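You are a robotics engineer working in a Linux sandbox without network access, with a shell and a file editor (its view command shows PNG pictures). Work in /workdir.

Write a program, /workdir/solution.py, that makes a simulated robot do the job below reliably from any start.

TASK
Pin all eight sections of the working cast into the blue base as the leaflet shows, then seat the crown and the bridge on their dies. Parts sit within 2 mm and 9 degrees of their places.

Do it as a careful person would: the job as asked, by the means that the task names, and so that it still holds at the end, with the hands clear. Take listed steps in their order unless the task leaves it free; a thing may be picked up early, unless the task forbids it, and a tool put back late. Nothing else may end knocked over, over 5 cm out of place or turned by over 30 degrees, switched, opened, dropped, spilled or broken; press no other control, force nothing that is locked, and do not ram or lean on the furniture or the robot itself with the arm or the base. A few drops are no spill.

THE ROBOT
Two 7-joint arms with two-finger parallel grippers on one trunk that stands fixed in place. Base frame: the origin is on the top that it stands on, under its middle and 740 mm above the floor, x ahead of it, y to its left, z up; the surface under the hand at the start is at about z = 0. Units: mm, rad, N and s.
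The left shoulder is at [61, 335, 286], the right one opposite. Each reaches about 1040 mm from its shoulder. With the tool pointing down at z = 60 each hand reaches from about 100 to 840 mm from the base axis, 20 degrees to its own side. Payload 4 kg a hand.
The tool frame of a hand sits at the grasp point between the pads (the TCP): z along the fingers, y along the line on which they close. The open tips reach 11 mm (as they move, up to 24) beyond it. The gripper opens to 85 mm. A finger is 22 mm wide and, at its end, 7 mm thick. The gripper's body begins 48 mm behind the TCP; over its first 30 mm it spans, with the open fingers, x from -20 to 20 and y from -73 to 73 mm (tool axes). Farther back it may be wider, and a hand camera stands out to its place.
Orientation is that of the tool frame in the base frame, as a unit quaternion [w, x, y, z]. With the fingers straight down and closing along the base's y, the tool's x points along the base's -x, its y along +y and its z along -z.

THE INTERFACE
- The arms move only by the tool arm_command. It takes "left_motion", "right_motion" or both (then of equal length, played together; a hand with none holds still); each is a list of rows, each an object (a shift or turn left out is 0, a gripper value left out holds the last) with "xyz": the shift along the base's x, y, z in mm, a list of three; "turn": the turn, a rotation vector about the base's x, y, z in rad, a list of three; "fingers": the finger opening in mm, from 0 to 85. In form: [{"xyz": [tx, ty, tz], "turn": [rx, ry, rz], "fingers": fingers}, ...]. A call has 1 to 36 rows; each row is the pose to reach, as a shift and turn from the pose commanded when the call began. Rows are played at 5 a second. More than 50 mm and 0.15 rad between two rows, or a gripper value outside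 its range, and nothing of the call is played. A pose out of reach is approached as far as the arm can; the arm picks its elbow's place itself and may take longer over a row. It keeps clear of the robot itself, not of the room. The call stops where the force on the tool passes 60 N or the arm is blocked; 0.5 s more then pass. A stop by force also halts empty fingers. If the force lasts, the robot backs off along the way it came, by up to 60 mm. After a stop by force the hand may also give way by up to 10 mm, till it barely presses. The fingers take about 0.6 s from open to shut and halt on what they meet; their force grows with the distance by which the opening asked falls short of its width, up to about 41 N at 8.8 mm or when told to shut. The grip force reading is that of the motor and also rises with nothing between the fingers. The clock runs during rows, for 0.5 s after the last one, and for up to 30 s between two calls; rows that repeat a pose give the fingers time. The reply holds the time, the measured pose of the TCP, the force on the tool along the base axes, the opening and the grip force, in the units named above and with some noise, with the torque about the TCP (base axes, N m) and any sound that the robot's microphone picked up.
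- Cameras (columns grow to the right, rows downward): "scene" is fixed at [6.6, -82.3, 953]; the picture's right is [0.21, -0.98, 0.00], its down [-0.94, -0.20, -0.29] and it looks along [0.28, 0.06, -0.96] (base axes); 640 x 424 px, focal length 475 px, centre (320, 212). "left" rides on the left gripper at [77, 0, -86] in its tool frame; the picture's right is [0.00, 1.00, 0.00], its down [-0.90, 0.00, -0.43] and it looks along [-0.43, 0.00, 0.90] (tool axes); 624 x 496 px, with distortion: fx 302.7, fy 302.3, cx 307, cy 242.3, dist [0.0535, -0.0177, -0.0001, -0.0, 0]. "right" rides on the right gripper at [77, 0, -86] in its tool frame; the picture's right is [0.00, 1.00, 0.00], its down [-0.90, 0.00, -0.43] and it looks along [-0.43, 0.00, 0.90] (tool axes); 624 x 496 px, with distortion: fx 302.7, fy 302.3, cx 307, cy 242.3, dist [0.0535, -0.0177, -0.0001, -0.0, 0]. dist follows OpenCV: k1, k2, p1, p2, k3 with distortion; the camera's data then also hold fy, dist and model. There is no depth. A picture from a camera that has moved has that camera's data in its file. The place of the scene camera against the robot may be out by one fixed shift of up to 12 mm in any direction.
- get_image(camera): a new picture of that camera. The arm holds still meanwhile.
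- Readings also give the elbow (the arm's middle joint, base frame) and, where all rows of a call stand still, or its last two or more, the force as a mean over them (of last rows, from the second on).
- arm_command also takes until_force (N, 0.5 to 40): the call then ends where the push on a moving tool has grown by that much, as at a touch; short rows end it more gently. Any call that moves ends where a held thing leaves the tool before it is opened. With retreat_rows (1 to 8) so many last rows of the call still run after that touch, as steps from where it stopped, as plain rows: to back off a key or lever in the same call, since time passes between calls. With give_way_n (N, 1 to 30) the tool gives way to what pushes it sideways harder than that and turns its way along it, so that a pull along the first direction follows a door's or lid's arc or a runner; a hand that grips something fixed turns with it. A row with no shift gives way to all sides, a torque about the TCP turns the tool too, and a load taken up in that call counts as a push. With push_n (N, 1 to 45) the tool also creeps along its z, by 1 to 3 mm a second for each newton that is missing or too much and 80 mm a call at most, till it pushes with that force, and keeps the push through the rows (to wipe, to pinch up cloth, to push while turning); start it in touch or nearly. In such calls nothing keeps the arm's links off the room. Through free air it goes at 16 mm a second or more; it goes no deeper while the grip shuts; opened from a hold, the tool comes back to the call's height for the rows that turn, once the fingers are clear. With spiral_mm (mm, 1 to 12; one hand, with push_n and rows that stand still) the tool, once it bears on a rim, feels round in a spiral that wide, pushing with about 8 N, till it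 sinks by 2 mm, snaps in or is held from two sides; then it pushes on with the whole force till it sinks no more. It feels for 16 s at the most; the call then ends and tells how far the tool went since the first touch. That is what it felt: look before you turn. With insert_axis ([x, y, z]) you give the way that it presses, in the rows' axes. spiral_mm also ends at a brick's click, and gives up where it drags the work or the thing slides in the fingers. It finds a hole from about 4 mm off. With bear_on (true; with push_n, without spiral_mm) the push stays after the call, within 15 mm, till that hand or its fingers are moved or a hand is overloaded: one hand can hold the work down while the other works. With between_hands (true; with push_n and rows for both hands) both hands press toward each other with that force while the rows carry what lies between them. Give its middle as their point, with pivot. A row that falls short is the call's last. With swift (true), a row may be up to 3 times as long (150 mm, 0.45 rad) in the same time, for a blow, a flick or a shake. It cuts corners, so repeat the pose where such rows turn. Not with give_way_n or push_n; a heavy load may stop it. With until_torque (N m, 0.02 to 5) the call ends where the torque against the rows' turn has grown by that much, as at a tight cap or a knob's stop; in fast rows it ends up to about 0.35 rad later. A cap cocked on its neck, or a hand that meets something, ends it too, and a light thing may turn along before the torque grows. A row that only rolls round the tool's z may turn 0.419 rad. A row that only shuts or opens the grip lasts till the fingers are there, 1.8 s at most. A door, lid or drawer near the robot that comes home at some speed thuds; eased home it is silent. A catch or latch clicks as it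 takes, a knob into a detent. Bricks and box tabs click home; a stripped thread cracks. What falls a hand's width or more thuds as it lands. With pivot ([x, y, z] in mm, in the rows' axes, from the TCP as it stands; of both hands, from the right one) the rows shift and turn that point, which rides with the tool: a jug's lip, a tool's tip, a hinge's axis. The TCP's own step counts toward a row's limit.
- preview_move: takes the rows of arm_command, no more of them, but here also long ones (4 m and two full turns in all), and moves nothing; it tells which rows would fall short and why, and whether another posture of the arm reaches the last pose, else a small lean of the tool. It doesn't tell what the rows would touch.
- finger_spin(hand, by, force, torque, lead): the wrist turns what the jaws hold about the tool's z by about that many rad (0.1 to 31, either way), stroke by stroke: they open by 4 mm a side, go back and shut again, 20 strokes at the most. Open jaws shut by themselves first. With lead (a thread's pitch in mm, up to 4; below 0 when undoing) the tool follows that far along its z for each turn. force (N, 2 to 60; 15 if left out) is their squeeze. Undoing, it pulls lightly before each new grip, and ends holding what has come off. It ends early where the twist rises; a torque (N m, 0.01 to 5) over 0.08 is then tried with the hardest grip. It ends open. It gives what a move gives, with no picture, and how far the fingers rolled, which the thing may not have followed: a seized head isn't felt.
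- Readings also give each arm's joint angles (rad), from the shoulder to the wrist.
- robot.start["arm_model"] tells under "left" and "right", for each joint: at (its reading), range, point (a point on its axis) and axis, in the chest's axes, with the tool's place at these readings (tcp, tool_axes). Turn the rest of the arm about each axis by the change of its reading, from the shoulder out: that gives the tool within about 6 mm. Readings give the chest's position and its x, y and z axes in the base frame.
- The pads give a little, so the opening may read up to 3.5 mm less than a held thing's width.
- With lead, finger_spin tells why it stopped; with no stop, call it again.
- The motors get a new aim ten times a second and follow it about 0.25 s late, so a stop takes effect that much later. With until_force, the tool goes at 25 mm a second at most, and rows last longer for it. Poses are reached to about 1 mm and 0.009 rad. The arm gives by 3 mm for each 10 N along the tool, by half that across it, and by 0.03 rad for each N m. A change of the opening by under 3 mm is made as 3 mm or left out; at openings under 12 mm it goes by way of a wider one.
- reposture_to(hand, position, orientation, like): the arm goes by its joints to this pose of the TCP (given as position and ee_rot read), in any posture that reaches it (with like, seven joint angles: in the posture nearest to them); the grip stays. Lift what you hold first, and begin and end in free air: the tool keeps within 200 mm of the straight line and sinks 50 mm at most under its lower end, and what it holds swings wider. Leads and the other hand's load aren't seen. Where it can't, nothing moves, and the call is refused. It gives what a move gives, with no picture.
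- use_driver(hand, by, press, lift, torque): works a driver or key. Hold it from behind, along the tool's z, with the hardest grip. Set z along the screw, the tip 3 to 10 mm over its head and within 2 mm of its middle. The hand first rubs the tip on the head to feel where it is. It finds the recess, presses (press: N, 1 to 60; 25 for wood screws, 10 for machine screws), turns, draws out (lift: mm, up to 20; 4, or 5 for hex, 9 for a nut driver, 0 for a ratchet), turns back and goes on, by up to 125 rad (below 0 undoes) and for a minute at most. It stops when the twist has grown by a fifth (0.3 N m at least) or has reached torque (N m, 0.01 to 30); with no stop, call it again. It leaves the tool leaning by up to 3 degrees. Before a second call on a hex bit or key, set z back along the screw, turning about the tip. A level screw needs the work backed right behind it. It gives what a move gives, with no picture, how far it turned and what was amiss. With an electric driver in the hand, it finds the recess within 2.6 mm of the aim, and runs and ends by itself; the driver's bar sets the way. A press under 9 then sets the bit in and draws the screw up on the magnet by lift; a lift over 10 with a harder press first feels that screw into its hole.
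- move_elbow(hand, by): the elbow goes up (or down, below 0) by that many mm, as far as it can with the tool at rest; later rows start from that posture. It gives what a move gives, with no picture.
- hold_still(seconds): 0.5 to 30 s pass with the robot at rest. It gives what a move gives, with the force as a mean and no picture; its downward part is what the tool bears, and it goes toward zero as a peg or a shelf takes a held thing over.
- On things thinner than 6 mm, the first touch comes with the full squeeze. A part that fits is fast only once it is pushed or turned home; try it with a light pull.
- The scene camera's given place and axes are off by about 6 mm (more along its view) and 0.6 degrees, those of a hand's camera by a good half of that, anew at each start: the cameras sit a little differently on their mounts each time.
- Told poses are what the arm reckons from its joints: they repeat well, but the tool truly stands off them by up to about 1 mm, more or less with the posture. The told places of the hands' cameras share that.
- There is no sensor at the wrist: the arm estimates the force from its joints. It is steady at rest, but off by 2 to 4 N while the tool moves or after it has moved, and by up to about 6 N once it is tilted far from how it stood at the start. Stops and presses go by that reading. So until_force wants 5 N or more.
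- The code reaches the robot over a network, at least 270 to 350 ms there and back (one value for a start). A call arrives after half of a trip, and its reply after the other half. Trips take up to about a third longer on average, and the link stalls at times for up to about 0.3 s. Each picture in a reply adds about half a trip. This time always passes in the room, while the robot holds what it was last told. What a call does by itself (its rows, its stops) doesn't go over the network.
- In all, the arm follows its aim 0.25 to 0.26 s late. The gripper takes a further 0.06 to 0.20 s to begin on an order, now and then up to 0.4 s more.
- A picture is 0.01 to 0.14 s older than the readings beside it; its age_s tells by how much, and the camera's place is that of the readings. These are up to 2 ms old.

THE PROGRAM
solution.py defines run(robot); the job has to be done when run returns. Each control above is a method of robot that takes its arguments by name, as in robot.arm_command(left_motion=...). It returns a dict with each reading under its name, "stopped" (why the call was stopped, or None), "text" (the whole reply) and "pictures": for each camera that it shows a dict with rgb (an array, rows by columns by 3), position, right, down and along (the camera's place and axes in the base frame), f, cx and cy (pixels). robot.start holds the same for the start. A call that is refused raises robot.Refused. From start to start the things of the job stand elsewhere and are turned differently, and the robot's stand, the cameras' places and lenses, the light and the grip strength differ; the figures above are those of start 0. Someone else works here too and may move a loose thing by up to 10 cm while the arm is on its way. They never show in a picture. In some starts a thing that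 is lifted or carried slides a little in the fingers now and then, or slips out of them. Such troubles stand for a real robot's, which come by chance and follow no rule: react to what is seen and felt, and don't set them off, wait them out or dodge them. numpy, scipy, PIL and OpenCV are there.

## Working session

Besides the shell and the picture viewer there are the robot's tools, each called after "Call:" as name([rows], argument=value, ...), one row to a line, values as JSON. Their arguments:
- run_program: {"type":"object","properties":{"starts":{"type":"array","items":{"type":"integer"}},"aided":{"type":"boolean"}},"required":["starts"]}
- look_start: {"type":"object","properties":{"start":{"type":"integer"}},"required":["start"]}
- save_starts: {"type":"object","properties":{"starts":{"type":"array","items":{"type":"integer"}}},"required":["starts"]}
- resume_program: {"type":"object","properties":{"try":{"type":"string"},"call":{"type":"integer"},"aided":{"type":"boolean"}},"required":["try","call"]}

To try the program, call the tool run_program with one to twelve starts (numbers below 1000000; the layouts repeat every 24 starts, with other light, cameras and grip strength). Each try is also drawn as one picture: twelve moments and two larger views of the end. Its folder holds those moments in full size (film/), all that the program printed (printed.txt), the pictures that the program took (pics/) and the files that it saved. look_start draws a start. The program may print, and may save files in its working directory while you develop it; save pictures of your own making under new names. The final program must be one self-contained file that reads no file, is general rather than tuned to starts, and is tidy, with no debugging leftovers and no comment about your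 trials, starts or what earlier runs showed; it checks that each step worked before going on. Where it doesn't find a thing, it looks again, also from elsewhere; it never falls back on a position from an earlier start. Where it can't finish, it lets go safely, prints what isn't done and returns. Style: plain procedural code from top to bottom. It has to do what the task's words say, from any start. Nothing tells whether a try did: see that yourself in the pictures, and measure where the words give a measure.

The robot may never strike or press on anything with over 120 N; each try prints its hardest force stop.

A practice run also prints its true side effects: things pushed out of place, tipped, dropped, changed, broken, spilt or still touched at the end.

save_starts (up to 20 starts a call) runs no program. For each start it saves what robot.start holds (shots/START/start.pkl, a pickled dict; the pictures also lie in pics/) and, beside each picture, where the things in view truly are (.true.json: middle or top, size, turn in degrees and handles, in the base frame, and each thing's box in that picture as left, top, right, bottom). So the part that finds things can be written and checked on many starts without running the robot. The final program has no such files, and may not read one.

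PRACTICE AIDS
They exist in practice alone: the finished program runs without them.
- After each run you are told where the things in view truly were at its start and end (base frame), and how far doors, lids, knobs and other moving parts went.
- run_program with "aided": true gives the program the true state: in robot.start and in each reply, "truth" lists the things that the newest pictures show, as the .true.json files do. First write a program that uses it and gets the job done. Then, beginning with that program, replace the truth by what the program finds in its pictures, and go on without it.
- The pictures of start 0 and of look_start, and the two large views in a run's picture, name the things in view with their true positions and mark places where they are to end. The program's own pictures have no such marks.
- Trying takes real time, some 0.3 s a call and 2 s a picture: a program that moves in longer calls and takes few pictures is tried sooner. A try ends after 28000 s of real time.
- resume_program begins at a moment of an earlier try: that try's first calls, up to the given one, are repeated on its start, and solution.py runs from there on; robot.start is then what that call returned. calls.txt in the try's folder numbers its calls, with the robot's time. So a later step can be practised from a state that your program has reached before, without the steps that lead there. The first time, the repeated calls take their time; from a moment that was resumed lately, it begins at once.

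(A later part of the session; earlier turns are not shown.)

```bash
cd /workdir && ls && wc -l src/*.py && cat build.py && cat src/a_geometry.py src/b_things.py
```

```text
ba0.py
ba1.py
ba2.py
ba3.py
base_fit.pkl
base_rect.pkl
build.py
dev.py
dots0.pkl
e1.py
e2.py
e3.py
e4.py
e5.py
e6.py
e7.py
edge0.py
h0.py
h1.py
hviews.pkl
layouts.pkl
lib0.py
lib1.py
lib2.py
mksurvey.py
mont.py
pics
runs
sheet.py
shots
slots.py
solution.py
src
start0
survey.pkl
t1.py
t2.py
t3.py
t4.py
t5.py
v
vh.py
vh2.py
vis0.py
   61 src/a_geometry.py
   72 src/b_things.py
  311 src/c_vision.py
  226 src/d_motion.py
  167 src/e_job.py
   29 src/z_dev.py
  866 total
import sys,glob
dev='final' not in sys.argv
s=''.join(open(f).read() for f in sorted(glob.glob('/workdir/src/*.py')) if dev or 'z_dev' not in f)
if not dev: s=''.join(l for l in s.splitlines(True) if not l.strip().startswith(('trace(','trace_move(')))
open('/workdir/solution.py','w').write(s)
if dev: open('/workdir/dev.py','w').write(s)
"""Pins the eight sections of a working cast into its base, then seats bridge and crown.

Lengths are in mm and angles in rad. A pose is a 4 x 4 matrix; without a word
on its frame it is given in the robot's base frame.
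"""
from types import SimpleNamespace

import cv2
import numpy as np
from scipy.optimize import least_squares
from scipy.spatial.transform import Rotation

state = SimpleNamespace()


# ---------------------------------------------------------------- poses

def shift(x=0.0, y=0.0, z=0.0):
    pose = np.eye(4)
    pose[:3, 3] = x, y, z
    return pose


def turn(x=0.0, y=0.0, z=0.0):
    """The pose that turns by the rotation vector (x, y, z)."""
    pose = np.eye(4)
    pose[:3, :3] = cv2.Rodrigues(np.array([x, y, z], float))[0]
    return pose


def nudge(six):
    return shift(*six[:3]) @ turn(*six[3:])


def level(x, y, z, yaw):
    return shift(x, y, z) @ turn(z=yaw)


def inverse(pose):
    return np.linalg.inv(pose)


def moved(pose, points):
    return np.asarray(points, float) @ pose[:3, :3].T + pose[:3, 3]


def rotation_vector(pose):
    return Rotation.from_matrix(pose[:3, :3]).as_rotvec()


def yaw_of(pose):
    return np.arctan2(pose[1, 0], pose[0, 0])


def wrapped(angle):
    return (angle + np.pi) % (2 * np.pi) - np.pi


def distance(one, other):
    return np.linalg.norm(one[:3, 3] - other[:3, 3])


# ---------------------------------------------------------------- the things
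# The base's frame lies on its top, midway between the red and the green dot, with
# the front teeth toward -y. A holder's frame lies on the table under its middle.
# A part's frame lies under its block, midway between its pins, with x along the
# arch and the cheek side toward -y.

BASE_TOP = 62.0
HOLDER_TOP = 18.0
BASE_RIM = np.array([(40, 37), (45, 9), (30.5, -31), (9.5, -46),
                     (-9.5, -46), (-30.5, -31), (-45, 9), (-40, 37)], np.float32)
DOTS = np.array([(-19.03, 0, 0), (19.03, 0, 0), (14.37, -13.84, 0)])
# Pin holes along the arch: x, y and the direction of the cheek side in degrees.
HOLES = np.array([(-31.14, 9.68, -176.5), (-30.05, -2.04, -169.8), (-27.56, -11.78, -161.2),
                  (-19.33, -26.52, -140.0), (-13.12, -32.19, -124.4), (19.43, -26.52, -40.0),
                  (24.32, -19.40, -27.7), (27.66, -11.78, -18.8), (30.15, -2.04, -10.2),
                  (31.24, 9.68, -3.5), (31.88, 21.42, -3.1)])
LEAFLET_LEAN = 0.49


def make_part(name, holder, slot, holes, size, width, grip=(0, 0), cap=False, hemmed=False):
    """One part: its slot in a holder, its seat in the base and how it is gripped.

    A cap sits on dies instead of having pins. A hemmed part goes in between two
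    neighbours, which stop the fingers before it is home.
    """
    ends = HOLES[list(holes)]
    outward = np.radians(ends[:, 2])
    pins = ends[:, :2] - 0.15 * np.c_[np.cos(outward), np.sin(outward)] - (0.05, 0)
    chord = pins[-1] - pins[0]
    yaw = np.arctan2(chord[1], chord[0]) if len(holes) > 1 else outward[0] + np.pi / 2
    return SimpleNamespace(name=name, holder=holder, holes=holes, size=size, width=width,
                           grip=grip, cap=cap, hemmed=hemmed,
                           slot=shift(*slot, HOLDER_TOP - 5.5 * cap),
                           seat=level(*pins.mean(0), 0, yaw))


# In the order of the leaflet's steps: large sections, small sections, restorations.
PARTS = [
    make_part('two-molar section', 'right holder', (30, 24), (9, 10), (23, 15, 23), 14.7),
    make_part('single molar section', 'left holder', (52, -24), (0,), (11, 15, 23), 14.7),
    make_part('three-tooth section', 'right holder', (52, -24), (2, 3), (28, 17, 26), 15.7, (0, -1)),
    make_part('incisor section', 'left holder', (0, -24), (4, 5), (49, 24, 26), 18.9, (0, -5.5)),
    make_part('blue die', 'left holder', (-30, 24), (6,), (9, 15, 21), 14.7, (6.5, 0)),
    make_part('toothless section', 'right holder', (0, -24), (7,), (8, 15, 15), 14.7, (6, 0)),
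    make_part('green die', 'left holder', (-52, -24), (8,), (12, 15, 21), 14.7, hemmed=True),
    make_part('red die', 'right holder', (-30, 24), (1,), (12, 15, 21), 14.7, hemmed=True),
    make_part('bridge', 'right holder', (-52, -24), (6, 8), (29, 13, 24.5), 12.0, cap=True),
    make_part('crown', 'left holder', (30, 24), (1,), (11, 11, 23.5), 11.5, cap=True),
]


def box(middle, size):
    corners = np.array([(x, y, z) for x in (-1, 1) for y in (-1, 1) for z in (-1, 1)])
    return middle + corners * np.array(size) / 2


def bounds(part):
    """The corners of a box round the part, without its pins."""
    return box((0, part.grip[1] / 2, part.size[2] / 2), part.size)


def holder_shape():
    """The holder's plate as the corners of a convex body."""
    arc = np.radians(np.arange(0, 91, 22.5))
    rings = []
    for inset, z in (1.0, 0), (0, 1.0), (0, HOLDER_TOP - 1.2), (1.2, HOLDER_TOP):
        corner = (65, 36) + (6 - inset) * np.c_[np.cos(arc), np.sin(arc)]
        for signs in (1, 1), (-1, 1), (1, -1), (-1, -1):
            rings.append(np.c_[corner * signs, np.full(len(arc), z)])
    return np.vstack(rings)
```

```bash
cd /workdir && cat src/c_vision.py
```

```text
# ---------------------------------------------------------------- pictures

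def look(hand):
    """Takes a picture with the hand's camera."""
    return make_view(hand, state.robot.get_image(camera=hand)['pictures'][hand])


def make_view(hand, picture):
    mount = shift(*picture['position'])
    axes = np.array([picture['right'], picture['down'], picture['along']]).T
    mount[:3, :3] = Rotation.from_matrix(axes).as_matrix()
    view = SimpleNamespace(
        hand=hand, rgb=picture['rgb'].astype(np.float32), tool=tool(hand), mount=mount,
        camera=mount @ nudge(state.camera_fix.get(hand, np.zeros(6))), dist=picture['dist'],
        focal=np.array([picture['f'], picture['fy']]), centre=np.array([picture['cx'], picture['cy']]))
    view.shade = shades(view.rgb)
    view.free = np.ones(view.rgb.shape[:2], np.float32)
    for body in finger_shapes(finger_gap(hand)):
        hull = cv2.convexHull(project(view, moved(view.tool, body)).astype(np.int32))
        cv2.fillConvexPoly(view.free, hull, 0)
    view.free = cv2.erode(view.free, np.ones((7, 7) if hand in state.camera_fix else (21, 21)))
    return view


def finger_shapes(gap):
    """Convex bodies, in the tool's frame, that cover the gripper as its camera sees it."""
    bodies = [box((0, 0, -62), (42, 150, 26))]
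    for side in 1, -1:
        tip = box((0, side * (gap / 2 + 3.7), tip_reach(gap) - 19), (22, 7.4, 38))
        link = box((0, side * (gap / 2 + 10), tip_reach(gap) - 24), (15, 10, 34))
        knuckle = box((0, side * (gap / 4 + 32), -45), (38, 52, 40))
        bodies += [tip, np.vstack([link, knuckle])]
    return bodies


def tip_reach(gap):
    """How far the fingertips stand beyond the tool's centre point."""
    return np.sqrt(57.2 ** 2 - (gap / 2 - 5.5) ** 2) - 33.2


def project(view, points, camera=None):
    """The pixels at which points show."""
    seen = moved(inverse(view.camera if camera is None else camera), points)
    flat = seen[..., :2] / np.maximum(seen[..., 2:], 1)
    square = np.minimum((flat ** 2).sum(-1, keepdims=True), 3)
    return flat * (1 + view.dist[0] * square + view.dist[1] * square ** 2) * view.focal + view.centre


def sample(image, pixels):
    pixels = np.asarray(pixels, np.float32)
    flat = pixels.reshape(len(pixels), -1, 2)
    values = cv2.remap(image, flat[..., 0], flat[..., 1], cv2.INTER_LINEAR)
    return values.reshape(pixels.shape[:-1] + image.shape[2:])


def shades(rgb):
    """Maps from 0 to 1 of the shades that matter, judged against the light grey table."""
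    logs = np.log(cv2.GaussianBlur(rgb, (0, 0), 0.7) + 12)
    light = logs.mean(2)
    bright = light > np.percentile(light, 70)
    warm = logs[..., 0] - logs[..., 2]
    warm -= np.median(warm[bright])
    light -= np.median(light[bright])
    spot = cv2.morphologyEx(light, cv2.MORPH_BLACKHAT, np.ones((9, 9)))
    return {'blue': np.clip((-warm - 0.08) / 0.2, 0, 1) * (light > -0.9),
            'yellow': np.clip((warm - 0.2) / 0.4, 0, 1),
            'dark': np.clip((-light - 0.35) / 0.4, 0, 1),
            'spot': np.clip(spot / 0.4, 0, 1)}


# ---------------------------------------------------------------- finding things roughly
# A pattern is a list of layers. A layer names a shade and a height, and holds points
# of the thing's own frame with weights: above zero where the shade should show.

def lattice(half_x, half_y, step=2.0):
    return np.mgrid[-half_x:half_x + 0.1:step, -half_y:half_y + 0.1:step].reshape(2, -1).T


def layer(shade, z, points, inside, weight=1.0):
    return shade, z, points, weight * np.where(inside, 1 / inside.sum(), -1 / (~inside).sum())


def base_pattern():
    points = lattice(56, 56)
    points = points[np.hypot(*points.T) < 57]
    depth = np.array([cv2.pointPolygonTest(BASE_RIM, tuple(p), True) for p in points])
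    top = points[depth > 3]
    marks = np.vstack([HOLES[:, :2], DOTS[:, :2]])
    spots = (np.abs(top[:, None] - marks) <= 2).all(2).any(1)
    return [layer('blue', BASE_TOP - 5, points, depth > 0), layer('spot', BASE_TOP, top, spots, 0.7)]


def holder_pattern(name):
    points = lattice(85, 55)
    top = (np.abs(points) < (71, 42)).all(1)
    covered = yellow = np.zeros(len(points), bool)
    for part in waiting_in(name):
        under = (np.abs(points - part.slot[:2, 3]) <= np.array(part.size[:2]) / 2).all(1)
        covered, yellow = covered | under, yellow | (under & (part.name != 'bridge'))
    pattern = [layer('dark', HOLDER_TOP - 8, points[~covered], top[~covered])]
    if yellow.any():
        pattern.append(layer('yellow', HOLDER_TOP + 10, points[top], yellow[top]))
    return pattern


def waiting_in(holder):
    return [part for part in PARTS if part.holder == holder and part.name not in state.taken]


def leaflet_pattern():
    """Rows across the leaflet's sloping face, with the spans of its coloured pictures."""
    rows = [('blue', 240, [(-172, -90)]), ('blue', 205, [(-162, -100)]), ('blue', 115, [(-20, 24)]),
            ('blue', 98, [(-20, 18), (92, 170)]), ('blue', 68, [(110, 152)]),
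            ('yellow', 72, [(-22, 24), (98, 110), (153, 166)]), ('yellow', 40, [(115, 146)]),
            ('dark', 25, [(-28, 28)])]
    x = np.arange(-200.0, 201, 3)
    return [layer(shade, up * np.cos(LEAFLET_LEAN), np.c_[x, np.full(len(x), up * np.sin(LEAFLET_LEAN))],
                  np.any([(x >= a) & (x <= b) for a, b in spans], 0)) for shade, up, spans in rows]


def match(views, pattern, middle, radius, cell, yaws, avoid=()):
    """Slides and turns a pattern over the table. Gives the best score (1 at most) and pose."""
    pad = int(max(np.hypot(*points.T).max() for _, _, points, _ in pattern) / cell) + 2
    steps = np.arange(-int(radius / cell) - pad, int(radius / cell) + pad + 1) * cell
    grid = np.stack(np.meshgrid(middle[0] + steps, middle[1] + steps, [0], indexing='ij'), -1)[:, :, 0]
    maps = []
    for shade, z, _, _ in pattern:
        total = count = 0
        for view in views:
            pixels = project(view, grid + (0, 0, z))
            free = sample(view.free, pixels)
            total, count = total + free * (sample(view.shade[shade], pixels) - 0.5), count + free
        maps.append(cv2.GaussianBlur(total / np.maximum(count, 1), (0, 0), 0.8))
    places = grid[pad:-pad, pad:-pad, :2]
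    barred = sum(9.0 * (np.linalg.norm(places - pose[:2, 3], axis=2) < 70) for pose in avoid)
    best = -np.inf, None
    for yaw in yaws:
        score = -barred
        for image, (_, _, points, weights) in zip(maps, pattern):
            kernel = np.zeros((2 * pad + 1, 2 * pad + 1), np.float32)
            cells = pad + np.round(points @ turn(z=yaw)[:2, :2].T / cell).astype(int)
            np.add.at(kernel, tuple(cells.T), weights)
            score = score + cv2.matchTemplate(image, kernel, cv2.TM_CCORR)
        at = np.unravel_index(score.argmax(), score.shape)
        if score[at] > best[0]:
            best = score[at], level(*places[at], 0, yaw)
    return 2 * best[0] / sum(np.abs(weights).sum() for *_, weights in pattern), best[1]


def fan(pose, degrees, step=1.5):
    return yaw_of(pose) + np.radians(np.arange(-degrees, degrees + 0.01, step))


def search(views, pattern, doubt=9, avoid=()):
    """Looks for a pattern all over the table; its first guess of the turn may be doubt degrees out."""
    _, rough = match(views, pattern, (250, 0), 620, 5, np.radians(np.arange(0, 360, 6)), avoid)
    return match(views, pattern, rough[:2, 3], 15, 1.5, fan(rough, doubt))


# ---------------------------------------------------------------- measuring things

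def hull_of(pixels):
    """A convex outline: its corners' numbers and pixels, and its sides' normals and lengths."""
    order = cv2.convexHull(pixels.astype(np.float32), returnPoints=False)[:, 0]
    sides = np.roll(pixels[order], -1, 0) - pixels[order]
    lengths = np.linalg.norm(sides, axis=1) + 1e-9
    return order, pixels[order], sides[:, ::-1] * (1, -1) / lengths[:, None], lengths


def beyond(hull, pixels):
    """By how much pixels lie outside a convex outline."""
    _, corners, normals, lengths = hull
    real = lengths > 1e-3
    return (pixels @ normals[real].T - (corners * normals)[real].sum(1)).max(1)


def outline(view, pose, bodies, hiding=(), step=1.5):
    """Points on the visible outline of a thing made of convex bodies, and its normals in the picture."""
    hulls = [hull_of(project(view, moved(pose, body))) for body in bodies]
    covers = [hull_of(project(view, body)) for body in hiding]
    points, normals = [], []
    for body, hull in zip(bodies, hulls):
        order, _, outward, lengths = hull
        ends = np.cumsum(lengths)
        run = np.arange(step / 2, ends[-1], step)
        side = np.searchsorted(ends, run)
        rest = ((ends[side] - run) / lengths[side])[:, None]
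        on = body[order[side]] * rest + body[np.roll(order, -1)[side]] * (1 - rest)
        pixels, outward = project(view, moved(pose, on)), outward[side]
        shown = sample(view.free, pixels) > 0.99
        for other in hulls:
            if other is not hull:
                shown &= (beyond(other, pixels + 0.4 * outward) > 0) & (beyond(other, pixels + 2 * outward) > 0)
        for cover in covers:
            shown &= beyond(cover, pixels) > 2
        points.append(on[shown])
        normals.append(outward[shown])
    return np.vstack(points), np.vstack(normals)


def edges(image, pixels, normals, reach):
    """Where along each normal the image falls off most steeply, and by how much."""
    steps = np.arange(-reach - 1.5, reach + 1.51, 0.25)
    profile = sample(image, pixels[:, None] + normals[:, None] * steps[:, None])
    fall, steps = profile[:, :-6] - profile[:, 6:], steps[3:-3]
    peak = (fall * np.exp(-0.35 * (steps / reach) ** 2)).argmax(1)
    height = fall[np.arange(len(peak)), peak]
    weight = np.maximum(fall - 0.6 * height[:, None], 0) * (np.abs(steps - steps[peak, None]) <= 1.5)
    return (weight * steps).sum(1) / (weight.sum(1) + 1e-9), height


def fit_outline(view, image, contrast, bodies, pose, doubt, hiding=(), reaches=(6, 3, 2)):
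    """Moves a thing till its outline lies on the image's edges.

    doubt tells how far its pose may be out along and about its own axes. Gives the
    new pose and the share of the outline that then lies on an edge.
    """
    change, doubt = np.zeros(6), np.array(doubt, float)
    for reach in reaches:
        points, normals = outline(view, pose @ nudge(change * doubt), bodies, hiding)
        if len(points) < 12:
            return pose, 0.0
        pixels = project(view, moved(pose @ nudge(change * doubt), points))
        offsets, heights = edges(image, pixels, normals, reach)
        found, weights = pixels + normals * offsets[:, None], np.clip(heights / contrast - 1, 0, 1)

        def misses(change):
            return ((project(view, moved(pose @ nudge(change * doubt), points)) - found) * normals).sum(1)

        def residuals(change):
            miss = misses(change)
            return np.r_[weights * miss / np.hypot(1, miss / (0.3 * reach)), change]

        change = least_squares(residuals, change, max_nfev=12).x
    return pose @ nudge(change * doubt), np.mean((np.abs(misses(change)) < 0.8) & (weights > 0))


def stand_shape():
    """A convex body round the base, its stand and all that is to be pinned on it."""
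    around = np.radians(np.arange(0, 360, 20))
    rings = [np.c_[radius * np.cos(around), radius * np.sin(around) - 2, np.full(len(around), z)]
             for radius, z in ((60, -BASE_TOP), (60, -5), (48, 27))]
    return moved(state.place['base'], np.vstack(rings))


def fit_holder(view, name, pose, doubt=(5, 0.06)):
    """The holder's pose from the edge of its dark plate."""
    hiding = [moved(pose @ part.slot, bounds(part)) for part in waiting_in(name)] + [stand_shape()]
    grey = view.rgb.mean(2)
    return fit_outline(view, -grey, 0.07 * np.percentile(grey, 85), [holder_shape()], pose,
                       (doubt[0], doubt[0], 0.15, 1e-4, 1e-4, doubt[1]), hiding)


def base_marks(view, base):
    """The dots and open holes that show whole: their places on the base and their pixels."""
    filled = [hole for part in PARTS if part.name in state.seated for hole in part.holes]
    marks = list(DOTS) + [(x, y, -0.66) for n, (x, y, _) in enumerate(HOLES) if n not in filled]
    patch = np.stack(np.meshgrid(*[np.arange(-6, 6.1, 0.25)] * 2, [0]), -1)[:, :, 0]
    cool = view.rgb[..., 1:].mean(2)
    places, pixels = [], []
    for mark in marks:
        grid = project(view, moved(base, patch + mark))
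        values = sample(cool, grid)
        ink = np.clip((0.7 - values / max(np.percentile(values, 70), 1)) / 0.35, 0, 1)
        labels = cv2.connectedComponents((ink > 0).astype(np.uint8))[1]
        blob = (labels == labels[24, 24]) & (ink > 0)
        ring = (cv2.dilate(blob.astype(np.uint8), np.ones((7, 7))) > 0) & ~blob
        colours = sample(view.rgb, grid)[ring]
        if (8 < blob.sum() / 16 < 30 and sample(view.free, grid)[ring].min() > 0.99
                and np.mean(colours[:, 2] < 0.85 * colours[:, 0]) < 0.03):
            places.append(mark)
            pixels.append(np.average(grid[blob], 0, ink[blob]))
    return np.reshape(places, (-1, 3)), np.reshape(pixels, (-1, 2))


def fit_base(view):
    """The base's pose as this posture of the arm reckons it, and the number of marks seen."""
    base, doubt = state.place['base'], np.array([0.6, 0.6, 0.25, 1e-4, 1e-4, 0.003])
    places, pixels = base_marks(view, base)

    def residuals(change):
        return np.r_[(project(view, moved(base @ nudge(change * doubt), places)) - pixels).ravel() / 0.2, change]

    return base @ nudge(least_squares(residuals, np.zeros(6), loss='soft_l1').x * doubt), len(places)


def fit_camera(views):
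    """Finds how the camera sits on its mount, and the base's pose, from views of the base.

    Gives both and the typical miss in pixels, or None if too few marks showed.
    """
    base, marked = state.place['base'], []
    for view in views:
        _, seen = match([view], base_pattern(), base[:2, 3], 18, 1, fan(base, 3, 1))
        places, pixels = base_marks(view, seen @ shift(z=BASE_TOP))
        if len(places) >= 3:
            marked.append((view, places, pixels))
    if len(marked) < 3:
        return None
    doubt = np.r_[[5] * 3, [0.01] * 3, 10, 10, 0.2, 1e-4, 1e-4, 0.05, ([0.2] * 3 + [0.001] * 3) * len(marked)]

    def misses(change):
        fix, offset, *jitters = (change * doubt).reshape(-1, 6)
        return np.vstack([project(view, moved(base @ nudge(offset), places), view.mount @ nudge(fix + jitter))
                          - pixels for (view, places, pixels), jitter in zip(marked, jitters)]).ravel()

    change = least_squares(lambda c: np.r_[misses(c) / 0.15, c], np.zeros(len(doubt)), loss='soft_l1').x
    fix, offset = (change * doubt)[:12].reshape(2, 6)
    return fix, base @ nudge(offset), np.median(np.abs(misses(change)))
```

```bash
cd /workdir && cat src/d_motion.py src/e_job.py src/z_dev.py t5.py
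```

```text
# ---------------------------------------------------------------- the arms

HANDS = 'left', 'right'
SIDE = {'left': 1, 'right': -1}
DOWN = np.diag([-1.0, 1, -1, 1])
HIGH = 380  # above everything on the table

# Balls (x, y, z, radius) that cover the hand behind its fingertips, in the tool's frame.
HAND_BALLS = np.array([(0, 24, -25, 17), (0, -24, -25, 17), (0, 38, -62, 26), (0, -38, -62, 26),
                       (0, 0, -100, 42), (-45, 0, -105, 26), (82, 0, -98, 24), (62, 0, -160, 36),
                       (0, 0, -160, 46), (0, 0, -230, 50), (0, 0, -310, 60)], float)
# Rods (one end, other end, radius) for the robot's camera mast, its bracket and the arms' columns.
RODS = [((0, 0, 40), (-170, 0, 950), 24), ((-70, 0, 107), (35, 0, 107), 15),
        ((60, 330, 0), (60, 330, 300), 58), ((60, -330, 0), (60, -330, 300), 58)]


def tool(hand):
    """The measured pose of a hand."""
    pose = shift(*state.reply[hand + '_position'])
    pose[:3, :3] = Rotation.from_quat(np.roll(state.reply[hand + '_ee_rot'], -1)).as_matrix()
    return pose


def finger_gap(hand):
    return state.reply[hand + '_finger_gap']


def forward(hand, joints):
    """The tool's pose at these joint angles, with a point on each joint's axis and its direction."""
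    model, chain = state.model[hand], shift(*state.chest)
    points, axes = [], []
    for angle, rest, point, axis in zip(joints, model['at'], np.array(model['point']), np.array(model['axis'])):
        points.append(moved(chain, point))
        axes.append(chain[:3, :3] @ axis)
        chain = chain @ shift(*point) @ turn(*axis * (angle - rest)) @ shift(*-point)
    end = shift(*model['tcp'])
    end[:3, :3] = np.transpose(model['tool_axes'])
    return chain @ end, np.array(points), np.array(axes)


def solve_arm(hand, goal):
    """Joint angles that reach a pose with the elbow straight up, or None."""
    upper, fore = 421.0, 314.5
    wrist = moved(goal, (0, 0, -309.5)) - (60, 330 * SIDE[hand], 286)
    span = np.linalg.norm(wrist)
    bend = (span ** 2 - upper ** 2 - fore ** 2) / (2 * upper * fore)
    if abs(bend) > 0.99:
        return None
    elbow = np.arccos(bend)
    shoulder = np.arccos(wrist[2] / span) - np.arctan2(fore * np.sin(elbow), upper + fore * bend)
    joints = np.array([-SIDE[hand] * np.arctan2(wrist[1], wrist[0]), shoulder, 0, elbow, 0,
                       np.pi - shoulder - elbow, 0])
    pose, _, axes = forward(hand, joints)
    joints[6] = yaw_of(inverse(pose) @ goal) * np.sign(axes[6] @ pose[:3, 2])
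    for _ in range(30):
        pose, points, axes = forward(hand, joints)
        miss = np.r_[(goal - pose)[:3, 3] / 300, rotation_vector(goal @ inverse(pose))]
        if np.linalg.norm(miss) < 1e-3:
            return wrapped(joints)
        slopes = np.vstack([np.cross(axes, pose[:3, 3] - points).T / 300, axes.T]) * (1, 1, 0, 1, 1, 1, 1)
        step = slopes.T @ np.linalg.solve(slopes @ slopes.T + 1e-4 * np.eye(6), miss)
        joints = joints + step * min(1, 0.5 / np.abs(step).max())
    return None


def clearance(pose):
    """How far the hand, behind its fingertips, stays from the things and from the robot itself."""
    balls, radii = moved(pose, HAND_BALLS[:, :3]), HAND_BALLS[:, 3]
    gaps = [balls[:, 2] - 44]
    on_leaflet = moved(inverse(state.place['leaflet']), balls)
    gaps.append(np.max([on_leaflet @ (0, -np.cos(LEAFLET_LEAN), np.sin(LEAFLET_LEAN)),
                        np.abs(on_leaflet[:, 0]) - 210, balls[:, 2] - 255], 0) - 15)
    gaps.append(np.maximum(np.linalg.norm(balls[:, :2] - state.place['base'][:2, 3], axis=1) - 55,
                           balls[:, 2] - BASE_TOP - 22))
    for one, other, radius in RODS:
        rod = np.subtract(other, one)
        nearest = one + np.clip((balls - one) @ rod / (rod @ rod), 0, 1)[:, None] * rod
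        gaps.append(np.linalg.norm(balls - nearest, axis=1) - radius)
    return np.min(gaps - radii)


def strain(hand, path):
    """How near a path comes to obstacles and joint limits: 0 is easy, infinity impossible."""
    worst, before = 0.0, None
    limits = np.array(state.model[hand]['range'])
    for pose in path:
        room = clearance(pose)
        joints = solve_arm(hand, pose) if room > 0 else None
        if joints is None or (before is not None and np.abs(joints - before).max() > 2):
            return np.inf
        spare = np.minimum(joints - limits[:, 0], limits[:, 1] - joints)
        if spare.min() < 0.015:
            return np.inf
        tight = [1 - room / 12, 1 - spare[6] / 0.7, 1 - spare.min() / 0.06, 1 - joints[3] / 0.6]
        worst, before = max(worst, np.maximum(tight, 0).sum()), joints
    return worst


def at_height(pose, z):
    return shift(z=z - pose[2, 3]) @ pose


def between(start, goal, share):
    pose = turn(*share * rotation_vector(goal @ inverse(start))) @ start
    pose[:3, 3] = start[:3, 3] + share * (goal - start)[:3, 3]
    return pose


def heading(pose):
    """The turn of the line on which the fingers close."""
    return np.arctan2(pose[1, 1], pose[0, 1])


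def route(hand, start, goal):
    """The easiest way up, across and down from one pose to another: its strain and its poses."""
    best = np.inf, None
    short = wrapped(heading(goal) - heading(start))
    for z in 145, 200, 260:
        for swing in short, short - 2 * np.pi * np.sign(short):
            first = at_height(start, max(z, min(start[2, 3], goal[2, 3])))
            last = at_height(goal, first[2, 3])
            last[:3, :3] = turn(z=-swing)[:3, :3] @ last[:3, :3]
            path = [start]
            for share in np.linspace(0, 1, 3 + int(abs(swing) / 0.8 + distance(first, last) / 120)):
                path.append(between(first, last, share))
                path[-1][:3, :3] = turn(z=share * swing)[:3, :3] @ path[-1][:3, :3]
            cost = strain(hand, path + [goal]) + (z - 145) / 500
            if cost < best[0]:
                best = cost, path[1:] + [goal]
            if best[0] < 0.3:
                return best
    return best


def as_row(start, pose, gap=None):
    row = {'xyz': (pose - start)[:3, 3].tolist(), 'turn': rotation_vector(pose @ inverse(start)).tolist()}
    return row if gap is None else dict(row, fingers=float(gap))


def send(hand, poses, gap=None, **options):
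    """Plays poses as one call. Gives why the call stopped early, or None."""
    rows = [as_row(state.aim[hand], pose, gap) for pose in poses]
    state.reply = state.robot.arm_command(**{hand + '_motion': rows}, **options)
    state.aim[hand] = poses[-1]
    trace_move(hand, poses[-1])
    return state.reply['stopped']


def steps_to(start, goal, step):
    count = max(distance(start, goal) / step, np.linalg.norm(rotation_vector(goal @ inverse(start))) / 0.14)
    return [between(start, goal, share) for share in np.linspace(0, 1, 2 + int(count))[1:]]


def move(hand, path, gap=None, step=40):
    """Moves through free air along a list of poses. Tells whether the hand got there."""
    poses = [state.aim[hand]]
    for pose in path:
        if not np.allclose(pose, poses[-1], atol=0.005):
            poses += steps_to(poses[-1], pose, step)
    poses = poses[1:] + [path[-1]]
    stopped = None
    while poses and not stopped:
        stopped, poses = send(hand, poses[:21], gap), poses[21:]
    miss = distance(tool(hand), path[-1])
    # Small misses are the joints' play and average out; large ones mean that the aim has changed.
    state.aim[hand] = tool(hand) if stopped or miss > 1.5 else between(path[-1], tool(hand), 0.3)
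    askew = np.linalg.norm(rotation_vector(tool(hand) @ inverse(path[-1])))
    return not stopped and miss < 6 and askew < 0.04


def lower(hand, goal, force=7, step=2.0):
    """Goes down to a pose but stops at a touch. Gives the height that is left."""
    poses = steps_to(state.aim[hand], goal, max(step, distance(state.aim[hand], goal) / 34))
    if send(hand, poses, until_force=force):
        state.aim[hand] = at_height(goal, tool(hand)[2, 3])
    return tool(hand)[2, 3] - goal[2, 3]


def fingers(hand, gap):
    send(hand, [state.aim[hand]], gap)


def in_reach(hand, path, gap):
    """Asks the robot whether it can follow a path from where the hand is."""
    rows = [as_row(state.aim[hand], pose, gap) for pose in path]
    text = state.robot.preview_move(**{hand + '_motion': rows})['text']
    trace('preview', text[:200] if 'fall short' in text else 'ok')
    return 'fall short' not in text


def swing_to(hand, goal):
    """Lifts the hand above everything and takes it by its joints to above a pose."""
    goal = at_height(goal, max(HIGH, goal[2, 3]))
    if tool(hand)[2, 3] < HIGH - 30:
        move(hand, [at_height(state.aim[hand], HIGH)])
    joints = solve_arm(hand, goal)
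    if joints is None or tool(hand)[2, 3] < HIGH - 45:
        return False
    try:
        state.reply = state.robot.reposture_to(
            hand=hand, position=goal[:3, 3].tolist(), like=joints.tolist(),
            orientation=np.roll(Rotation.from_matrix(goal[:3, :3]).as_quat(), 1).tolist())
    except state.robot.Refused:
        trace('refused', hand, goal[:3, 3])
        return False
    arrived = not state.reply['stopped'] and distance(tool(hand), goal) < 6
    state.aim[hand] = goal if arrived else tool(hand)
    trace_move(hand, goal)
    return arrived


def park(hand):
    if SIDE[hand] * tool(hand)[1, 3] < 600:
        swing_to(hand, shift(280, 660 * SIDE[hand], HIGH) @ DOWN)


def travel(hand, goal, gap=None):
    """Takes a hand to a pose over the table, with the other one out of the way."""
    park('left' if hand == 'right' else 'right')
    if state.aim[hand][2, 3] < HIGH - 30 or distance(state.aim[hand], at_height(goal, HIGH)) < 100:
        path = route(hand, state.aim[hand], goal)[1]
        if path and in_reach(hand, path, gap) and move(hand, path, gap):
            return True
    return swing_to(hand, goal) and move(hand, [goal], gap)


# ---------------------------------------------------------------- the survey

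def survey():
    """Finds the base, the leaflet and both holders from high up. Tells whether it did."""
    views = []
    order = HANDS if tool('left')[1, 3] + tool('right')[1, 3] < 0 else HANDS[::-1]
    for x, y in (250, 170), (300, 330), (200, 150):
        for hand in order:
            if swing_to(hand, shift(x, y * SIDE[hand], 420) @ DOWN):
                for lean in 0, 0.35:
                    move(hand, [shift(x, y * SIDE[hand], 420) @ turn(y=lean) @ DOWN], gap=85)
                    views.append(look(hand))
        if not views:
            continue
        found = {'base': search(views, base_pattern(), doubt=180), 'leaflet': search(views, leaflet_pattern())}
        holders = {name: search(views, holder_pattern(name)) for name in ('left holder', 'right holder')}
        surer, other = sorted(holders, key=lambda name: -holders[name][0])
        found[surer] = holders[surer]
        found[other] = search(views, holder_pattern(other), avoid=[holders[surer][1]])
        trace('survey', {k: (round(float(s), 2), p[:2, 3].round(), round(np.degrees(yaw_of(p)))) for k, (s, p) in found.items()})
        if min(score for score, _ in found.values()) > 0.4:
            state.place = {name: pose for name, (_, pose) in found.items()}
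            state.place['base'] = at_height(state.place['base'], BASE_TOP)
            return True
    return False


def calibrate(hand):
    """Views the base from all round to learn how the hand's camera sits. Tells whether it worked."""
    for z in 135, 180, 230:
        poses = [at_height(state.place['base'], z) @ turn(z=yaw) @ DOWN for yaw in np.radians(np.arange(0, 360, 30))]
        poses = sorted((pose for pose in poses if strain(hand, [pose]) < 0.7), key=lambda p: solve_arm(hand, p)[6])
        if len(poses) < 5:
            continue
        poses = [poses[n] for n in np.linspace(0, len(poses) - 1, 4).round().astype(int)]
        views = [look(hand) for pose in [shift(z=110) @ poses[0]] + poses if travel(hand, pose, gap=85)]
        result = fit_camera(views)
        trace('calibration', hand, result and (result[0], result[1][:3, 3], np.degrees(yaw_of(result[1])), result[2]))
        if result and result[2] < 0.25:
            state.camera_fix[hand], state.place['base'] = result[:2]
            return True
    return False


# ---------------------------------------------------------------- choosing a grip

def grip_pose(part, flipped, tilt):
    """The tool's pose in the part's frame: the fingers close on its cheek and tongue sides."""
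    x, y = part.grip
    if tilt:
        # The fingers' lower corners come to lie beside the block, not beyond its end.
        corner = x + 11 * np.cos(tilt) * np.sign(-tilt)
        x += np.clip(corner, 2 - part.size[0] / 2, part.size[0] / 2 - 2) - corner
    z = (17 if part.cap else 2) + 11 * abs(np.sin(tilt)) - 0.5 * bool(tilt)
    return shift(x, y, z) @ turn(y=-tilt, z=0) @ turn(z=np.pi * flipped) @ DOWN @ shift(z=-tip_reach(part.width))


def plans(part):
    """Ways to carry a part from its holder to its seat, easiest first: cost, hand and grip."""
    found = []
    for tilt in sorted(np.radians(np.arange(-32, 33, 8)), key=abs):
        handicap = 3 * abs(tilt)
        if found and handicap > min(cost for cost, _, _ in found) + 0.7:
            break
        for hand in HANDS:
            for flipped in 0, 1:
                grip = grip_pose(part, flipped, tilt)
                start = state.place[part.holder] @ part.slot @ grip
                goal = state.place['base'] @ part.seat @ grip
                if np.isfinite(strain(hand, [start]) + strain(hand, [goal])):
                    cost = route(hand, start, goal)[0] + handicap + 0.25 * (hand != state.busy)
                    if np.isfinite(cost):
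                        found.append((cost, hand, grip))
    return sorted(found, key=lambda plan: plan[0])


# ---------------------------------------------------------------- one part

def sight_holder(hand, name, doubt):
    pose, share = fit_holder(look(hand), name, state.place[name], doubt)
    trace('holder', (inverse(state.place[name]) @ pose)[:3, 3], round(np.degrees(yaw_of(pose) - yaw_of(state.place[name])), 2), round(share, 2))
    if share > 0.5:
        state.place[name] = pose
    return share > 0.5


def pick(part, hand, grip):
    """Takes a part out of its holder. Gives its pose in the tool's frame, or None."""
    def goal(rise=0):
        return shift(z=rise) @ state.place[part.holder] @ part.slot @ grip

    if not travel(hand, goal(100), gap=70) or not sight_holder(hand, part.holder, (8, 0.06)):
        return None
    path = route(hand, goal(), state.place['base'] @ part.seat @ grip)[1]
    if not path or not in_reach(hand, [goal()] + path, part.width + 9):
        return None
    move(hand, [goal(100)], gap=part.width + 9)
    if not move(hand, [goal(36)]) or not sight_holder(hand, part.holder, (1, 0.003)):
        return None
    if lower(hand, goal(), step=5) > 1.5:
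        return None
    held = inverse(grip)
    fingers(hand, part.width + 2)
    fingers(hand, part.width - 3.2)
    held[[0, 2], 3] = (inverse(tool(hand)) @ state.place[part.holder] @ part.slot)[[0, 2], 3]
    look(hand)
    state.taken.add(part.name)
    move(hand, [goal(16)], step=8)
    look(hand)
    return held


def insert(part, hand, held):
    base = state.place['base']
    if not travel(hand, shift(z=32) @ base @ part.seat @ inverse(held)):
        return False
    base, count = fit_base(look(hand))
    trace('base', (inverse(state.place['base']) @ base)[:3, 3], count)
    home = base @ part.seat @ inverse(held)
    for dx, dy in (0, 0), (0.8, 0), (-0.8, 0), (0, 0.8), (0, -0.8):
        goal = base @ part.seat @ shift(dx, dy) @ inverse(held)
        move(hand, [at_height(goal, min(state.aim[hand][2, 3] + 3, home[2, 3] + 29))])
        left = lower(hand, shift(z=-2.5) @ goal, force=8) - 2.5
        trace('LEFT', part.name, dx, dy, round(left, 1))
        if left < (8 if part.hemmed else 3):
            break
    look(hand)
    if left > 1.5:
        fingers(hand, part.width + 1.5)
    fingers(hand, part.width + 6)
    move(hand, [shift(z=40) @ home], step=15)
    look(hand)
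    state.seated.add(part.name)
    return True


def run(robot):
    state.robot, state.reply = robot, robot.start
    state.model, state.chest = robot.start['arm_model'], robot.start['chest position']
    state.aim = {hand: tool(hand) for hand in HANDS}
    state.camera_fix, state.taken, state.seated, state.busy = {}, set(), set(), None
    if not survey():
        print('Not done: the base, the holders and the leaflet were not all found.')
        return
    needed = []
    for part in PARTS:
        ways = plans(part)
        if ways:
            state.busy = ways[0][1]
            needed.append(state.busy)
    for hand in reversed(dict.fromkeys(needed)):
        calibrate(hand)
        state.busy = hand
    for part in PARTS:
        trace('=====', part.name)
        for cost, hand, grip in plans(part)[:4]:
            trace('plan', round(cost, 2), hand, grip[:3, 0], grip[:3, 3])
            state.busy = hand
            if hand not in state.camera_fix and not calibrate(hand):
                continue
            held = pick(part, hand, grip)
            if held is not None:
                insert(part, hand, held)
                break
    move(state.busy, [shift(z=100) @ state.aim[state.busy]], gap=85)
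    look(state.busy)

import pickle, traceback, time
np.set_printoptions(precision=2, suppress=True, linewidth=200)
LOG = []; SHOTS = []
def trace(*a):
    LOG.append('%6.1f ' % state.reply['clock'] + ' '.join(str(x) for x in a))
def trace_move(hand, goal):
    r = state.reply; t = tool(hand); why = r['stopped'] or ''
    why = 'TOUCH' if 'as much as was asked' in why else why[:110]
    heard = [l for l in r['text'].split('\n') if 'heard' in l]
    trace('    mv', hand[0], t[:3, 3].round(1), (t - goal)[:3, 3].round(1), 'F', r[hand + '_force'], 'gap', r[hand + '_finger_gap'], r[hand + '_grasp_force'], why, heard or '')
_look = look
def look(hand):
    import sys
    r = state.robot.get_image(camera=hand); v = make_view(hand, r['pictures'][hand])
    SHOTS.append(dict(hand=hand, picture=r['pictures'][hand], reply={k: x for k, x in state.reply.items() if k not in ('pictures', 'truth')}, truth=r.get('truth'), by=sys._getframe(1).f_code.co_name,
                      part=getattr(sys._getframe(1).f_locals.get('part'), 'name', None), held=sys._getframe(1).f_locals.get('held'),
                      state=pickle.loads(pickle.dumps({k: x for k, x in vars(state).items() if k not in ('robot', 'reply')}))))
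    trace('    pic', len(SHOTS) - 1)
    return v
_run = run
def run(robot):
    t = time.process_time()
    try:
        _run(robot)
    finally:
        trace('cpu', round(time.process_time() - t))
        open('log.txt', 'w').write('\n'.join(LOG) + '\n')
        pickle.dump(SHOTS, open('shots.pkl', 'wb'))
from dev import *
L=pickle.load(open('layouts.pkl','rb'))
def setup(i):
    d=pickle.load(open(f'shots/{i}/start.pkl','rb')); state.reply=d; state.model,state.chest=d['arm_model'],d['chest position']
    lv=lambda p,z=0: level(p[0],p[1],z,np.radians(p[2]))
    state.place={'base':lv(L[i]['base'],62),'left holder':lv(L[i]['hl']),'right holder':lv(L[i]['hr']),'leaflet':lv(L[i]['leaf'])@shift(0,-97)}
    state.busy=None
if __name__=='__main__':
  for i in range(24):
    setup(i); s=f'{i:2d} '; t=time.time()
    for p in PARTS:
        w=plans(p)
        if not w: s+='   NONE    '; continue
        c,h,g=w[0]; state.busy=h; s+=f'{h[0]}{round(np.degrees(np.arcsin(g[0,2]))):+3d} {c:.1f}|{len(w):<2d} '
    print(s,round(time.time()-t))
```

View /workdir/start0/pics/000_scene.png

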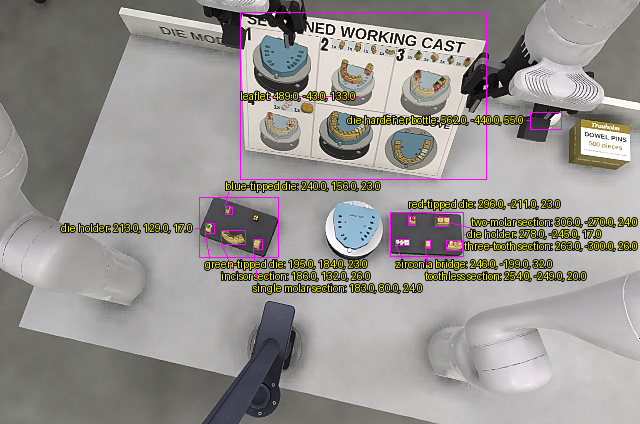

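```bash
cd /workdir && python -c "
import pickle,numpy as np
L=pickle.load(open('layouts.pkl','rb'))
for i in range(24): print(i,{k:[round(float(x)) for x in v] for k,v in L[i].items()})
"; ls runs runs/011_start0 | head -40; ls shots/3 shots/3/pics
```

```text
0 {'base': [254, -98, -88], 'hl': [213, 129, -97], 'hr': [278, -245, -80], 'leaf': [489, -43, -87]}
1 {'base': [254, 194, -92], 'hl': [235, 364, -54], 'hr': [123, 0, -96], 'leaf': [495, 172, -94]}
2 {'base': [252, -198, -88], 'hl': [139, -130, -115], 'hr': [216, -396, -91], 'leaf': [435, -204, -80]}
3 {'base': [196, -154, -88], 'hl': [186, 72, -119], 'hr': [173, -359, -95], 'leaf': [393, -213, -91]}
4 {'base': [250, -176, -45], 'hl': [93, -140, -41], 'hr': [335, -394, -10], 'leaf': [383, -87, -58]}
5 {'base': [254, -176, -47], 'hl': [68, -147, -42], 'hr': [254, -342, -40], 'leaf': [332, 23, -38]}
6 {'base': [255, -100, -92], 'hl': [212, 114, -101], 'hr': [115, -172, -89], 'leaf': [461, -131, -99]}
7 {'base': [253, -174, -45], 'hl': [110, -98, -77], 'hr': [409, -337, -31], 'leaf': [388, -32, -45]}
8 {'base': [255, -202, -92], 'hl': [202, -65, -73], 'hr': [262, -364, -114], 'leaf': [466, -237, -87]}
9 {'base': [256, -206, -88], 'hl': [167, 12, -114], 'hr': [191, -408, -87], 'leaf': [434, -195, -99]}
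10 {'base': [260, -195, -88], 'hl': [248, -27, -71], 'hr': [249, -430, -68], 'leaf': [460, -234, -97]}
11 {'base': [245, -172, -47], 'hl': [122, -93, -12], 'hr': [271, -407, -11], 'leaf': [379, -29, -47]}
12 {'base': [248, -174, -47], 'hl': [171, -49, -69], 'hr': [277, -312, -9], 'leaf': [422, -30, -43]}
13 {'base': [252, -200, -92], 'hl': [239, -44, -117], 'hr': [244, -414, -89], 'leaf': [467, -238, -93]}
14 {'base': [205, -148, -92], 'hl': [220, 62, -83], 'hr': [207, -309, -126], 'leaf': [458, -199, -89]}
15 {'base': [254, -204, -88], 'hl': [146, -95, -100], 'hr': [308, -395, -96], 'leaf': [490, -189, -93]}
16 {'base': [246, -174, -45], 'hl': [125, -187, -71], 'hr': [366, -301, -13], 'leaf': [367, -19, -48]}
17 {'base': [255, -102, -92], 'hl': [133, 49, -92], 'hr': [175, -249, -101], 'leaf': [465, -47, -105]}
18 {'base': [254, 198, -92], 'hl': [272, 429, -76], 'hr': [215, 56, -120], 'leaf': [477, 187, -81]}
19 {'base': [246, -103, -92], 'hl': [172, 8, -129], 'hr': [180, -205, -60], 'leaf': [491, 9, -93]}
20 {'base': [255, 198, -92], 'hl': [277, 374, -73], 'hr': [168, 12, -94], 'leaf': [484, 153, -85]}
21 {'base': [248, -198, -92], 'hl': [130, -10, -97], 'hr': [282, -365, -115], 'leaf': [468, -200, -90]}
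22 {'base': [248, 200, -92], 'hl': [295, 391, -121], 'hr': [148, 48, -90], 'leaf': [510, 144, -89]}
23 {'base': [247, -170, -47], 'hl': [74, -134, -37], 'hr': [404, -347, -53], 'leaf': [381, 7, -37]}
runs:
002_start1
004_start0
005_start0
006_start0
007_start0
008_start0
009_start0
010_start0
011_start0
012_start0
012_start1
012_start10
012_start11
012_start2
012_start3
012_start4
012_start5
012_start6
012_start7
012_start8
012_start9
013_start12
013_start13
013_start14
013_start15
013_start16
013_start17
013_start18
013_start19
013_start20
013_start21
013_start22
013_start23

runs/011_start0:
calls.txt
film
film.png
pics
shots/3:
pics
start.pkl

shots/3/pics:
000_left.json
000_left.png
000_left.true.json
000_right.json
000_right.png
000_right.true.json
000_scene.json
000_scene.png
000_scene.true.json
```

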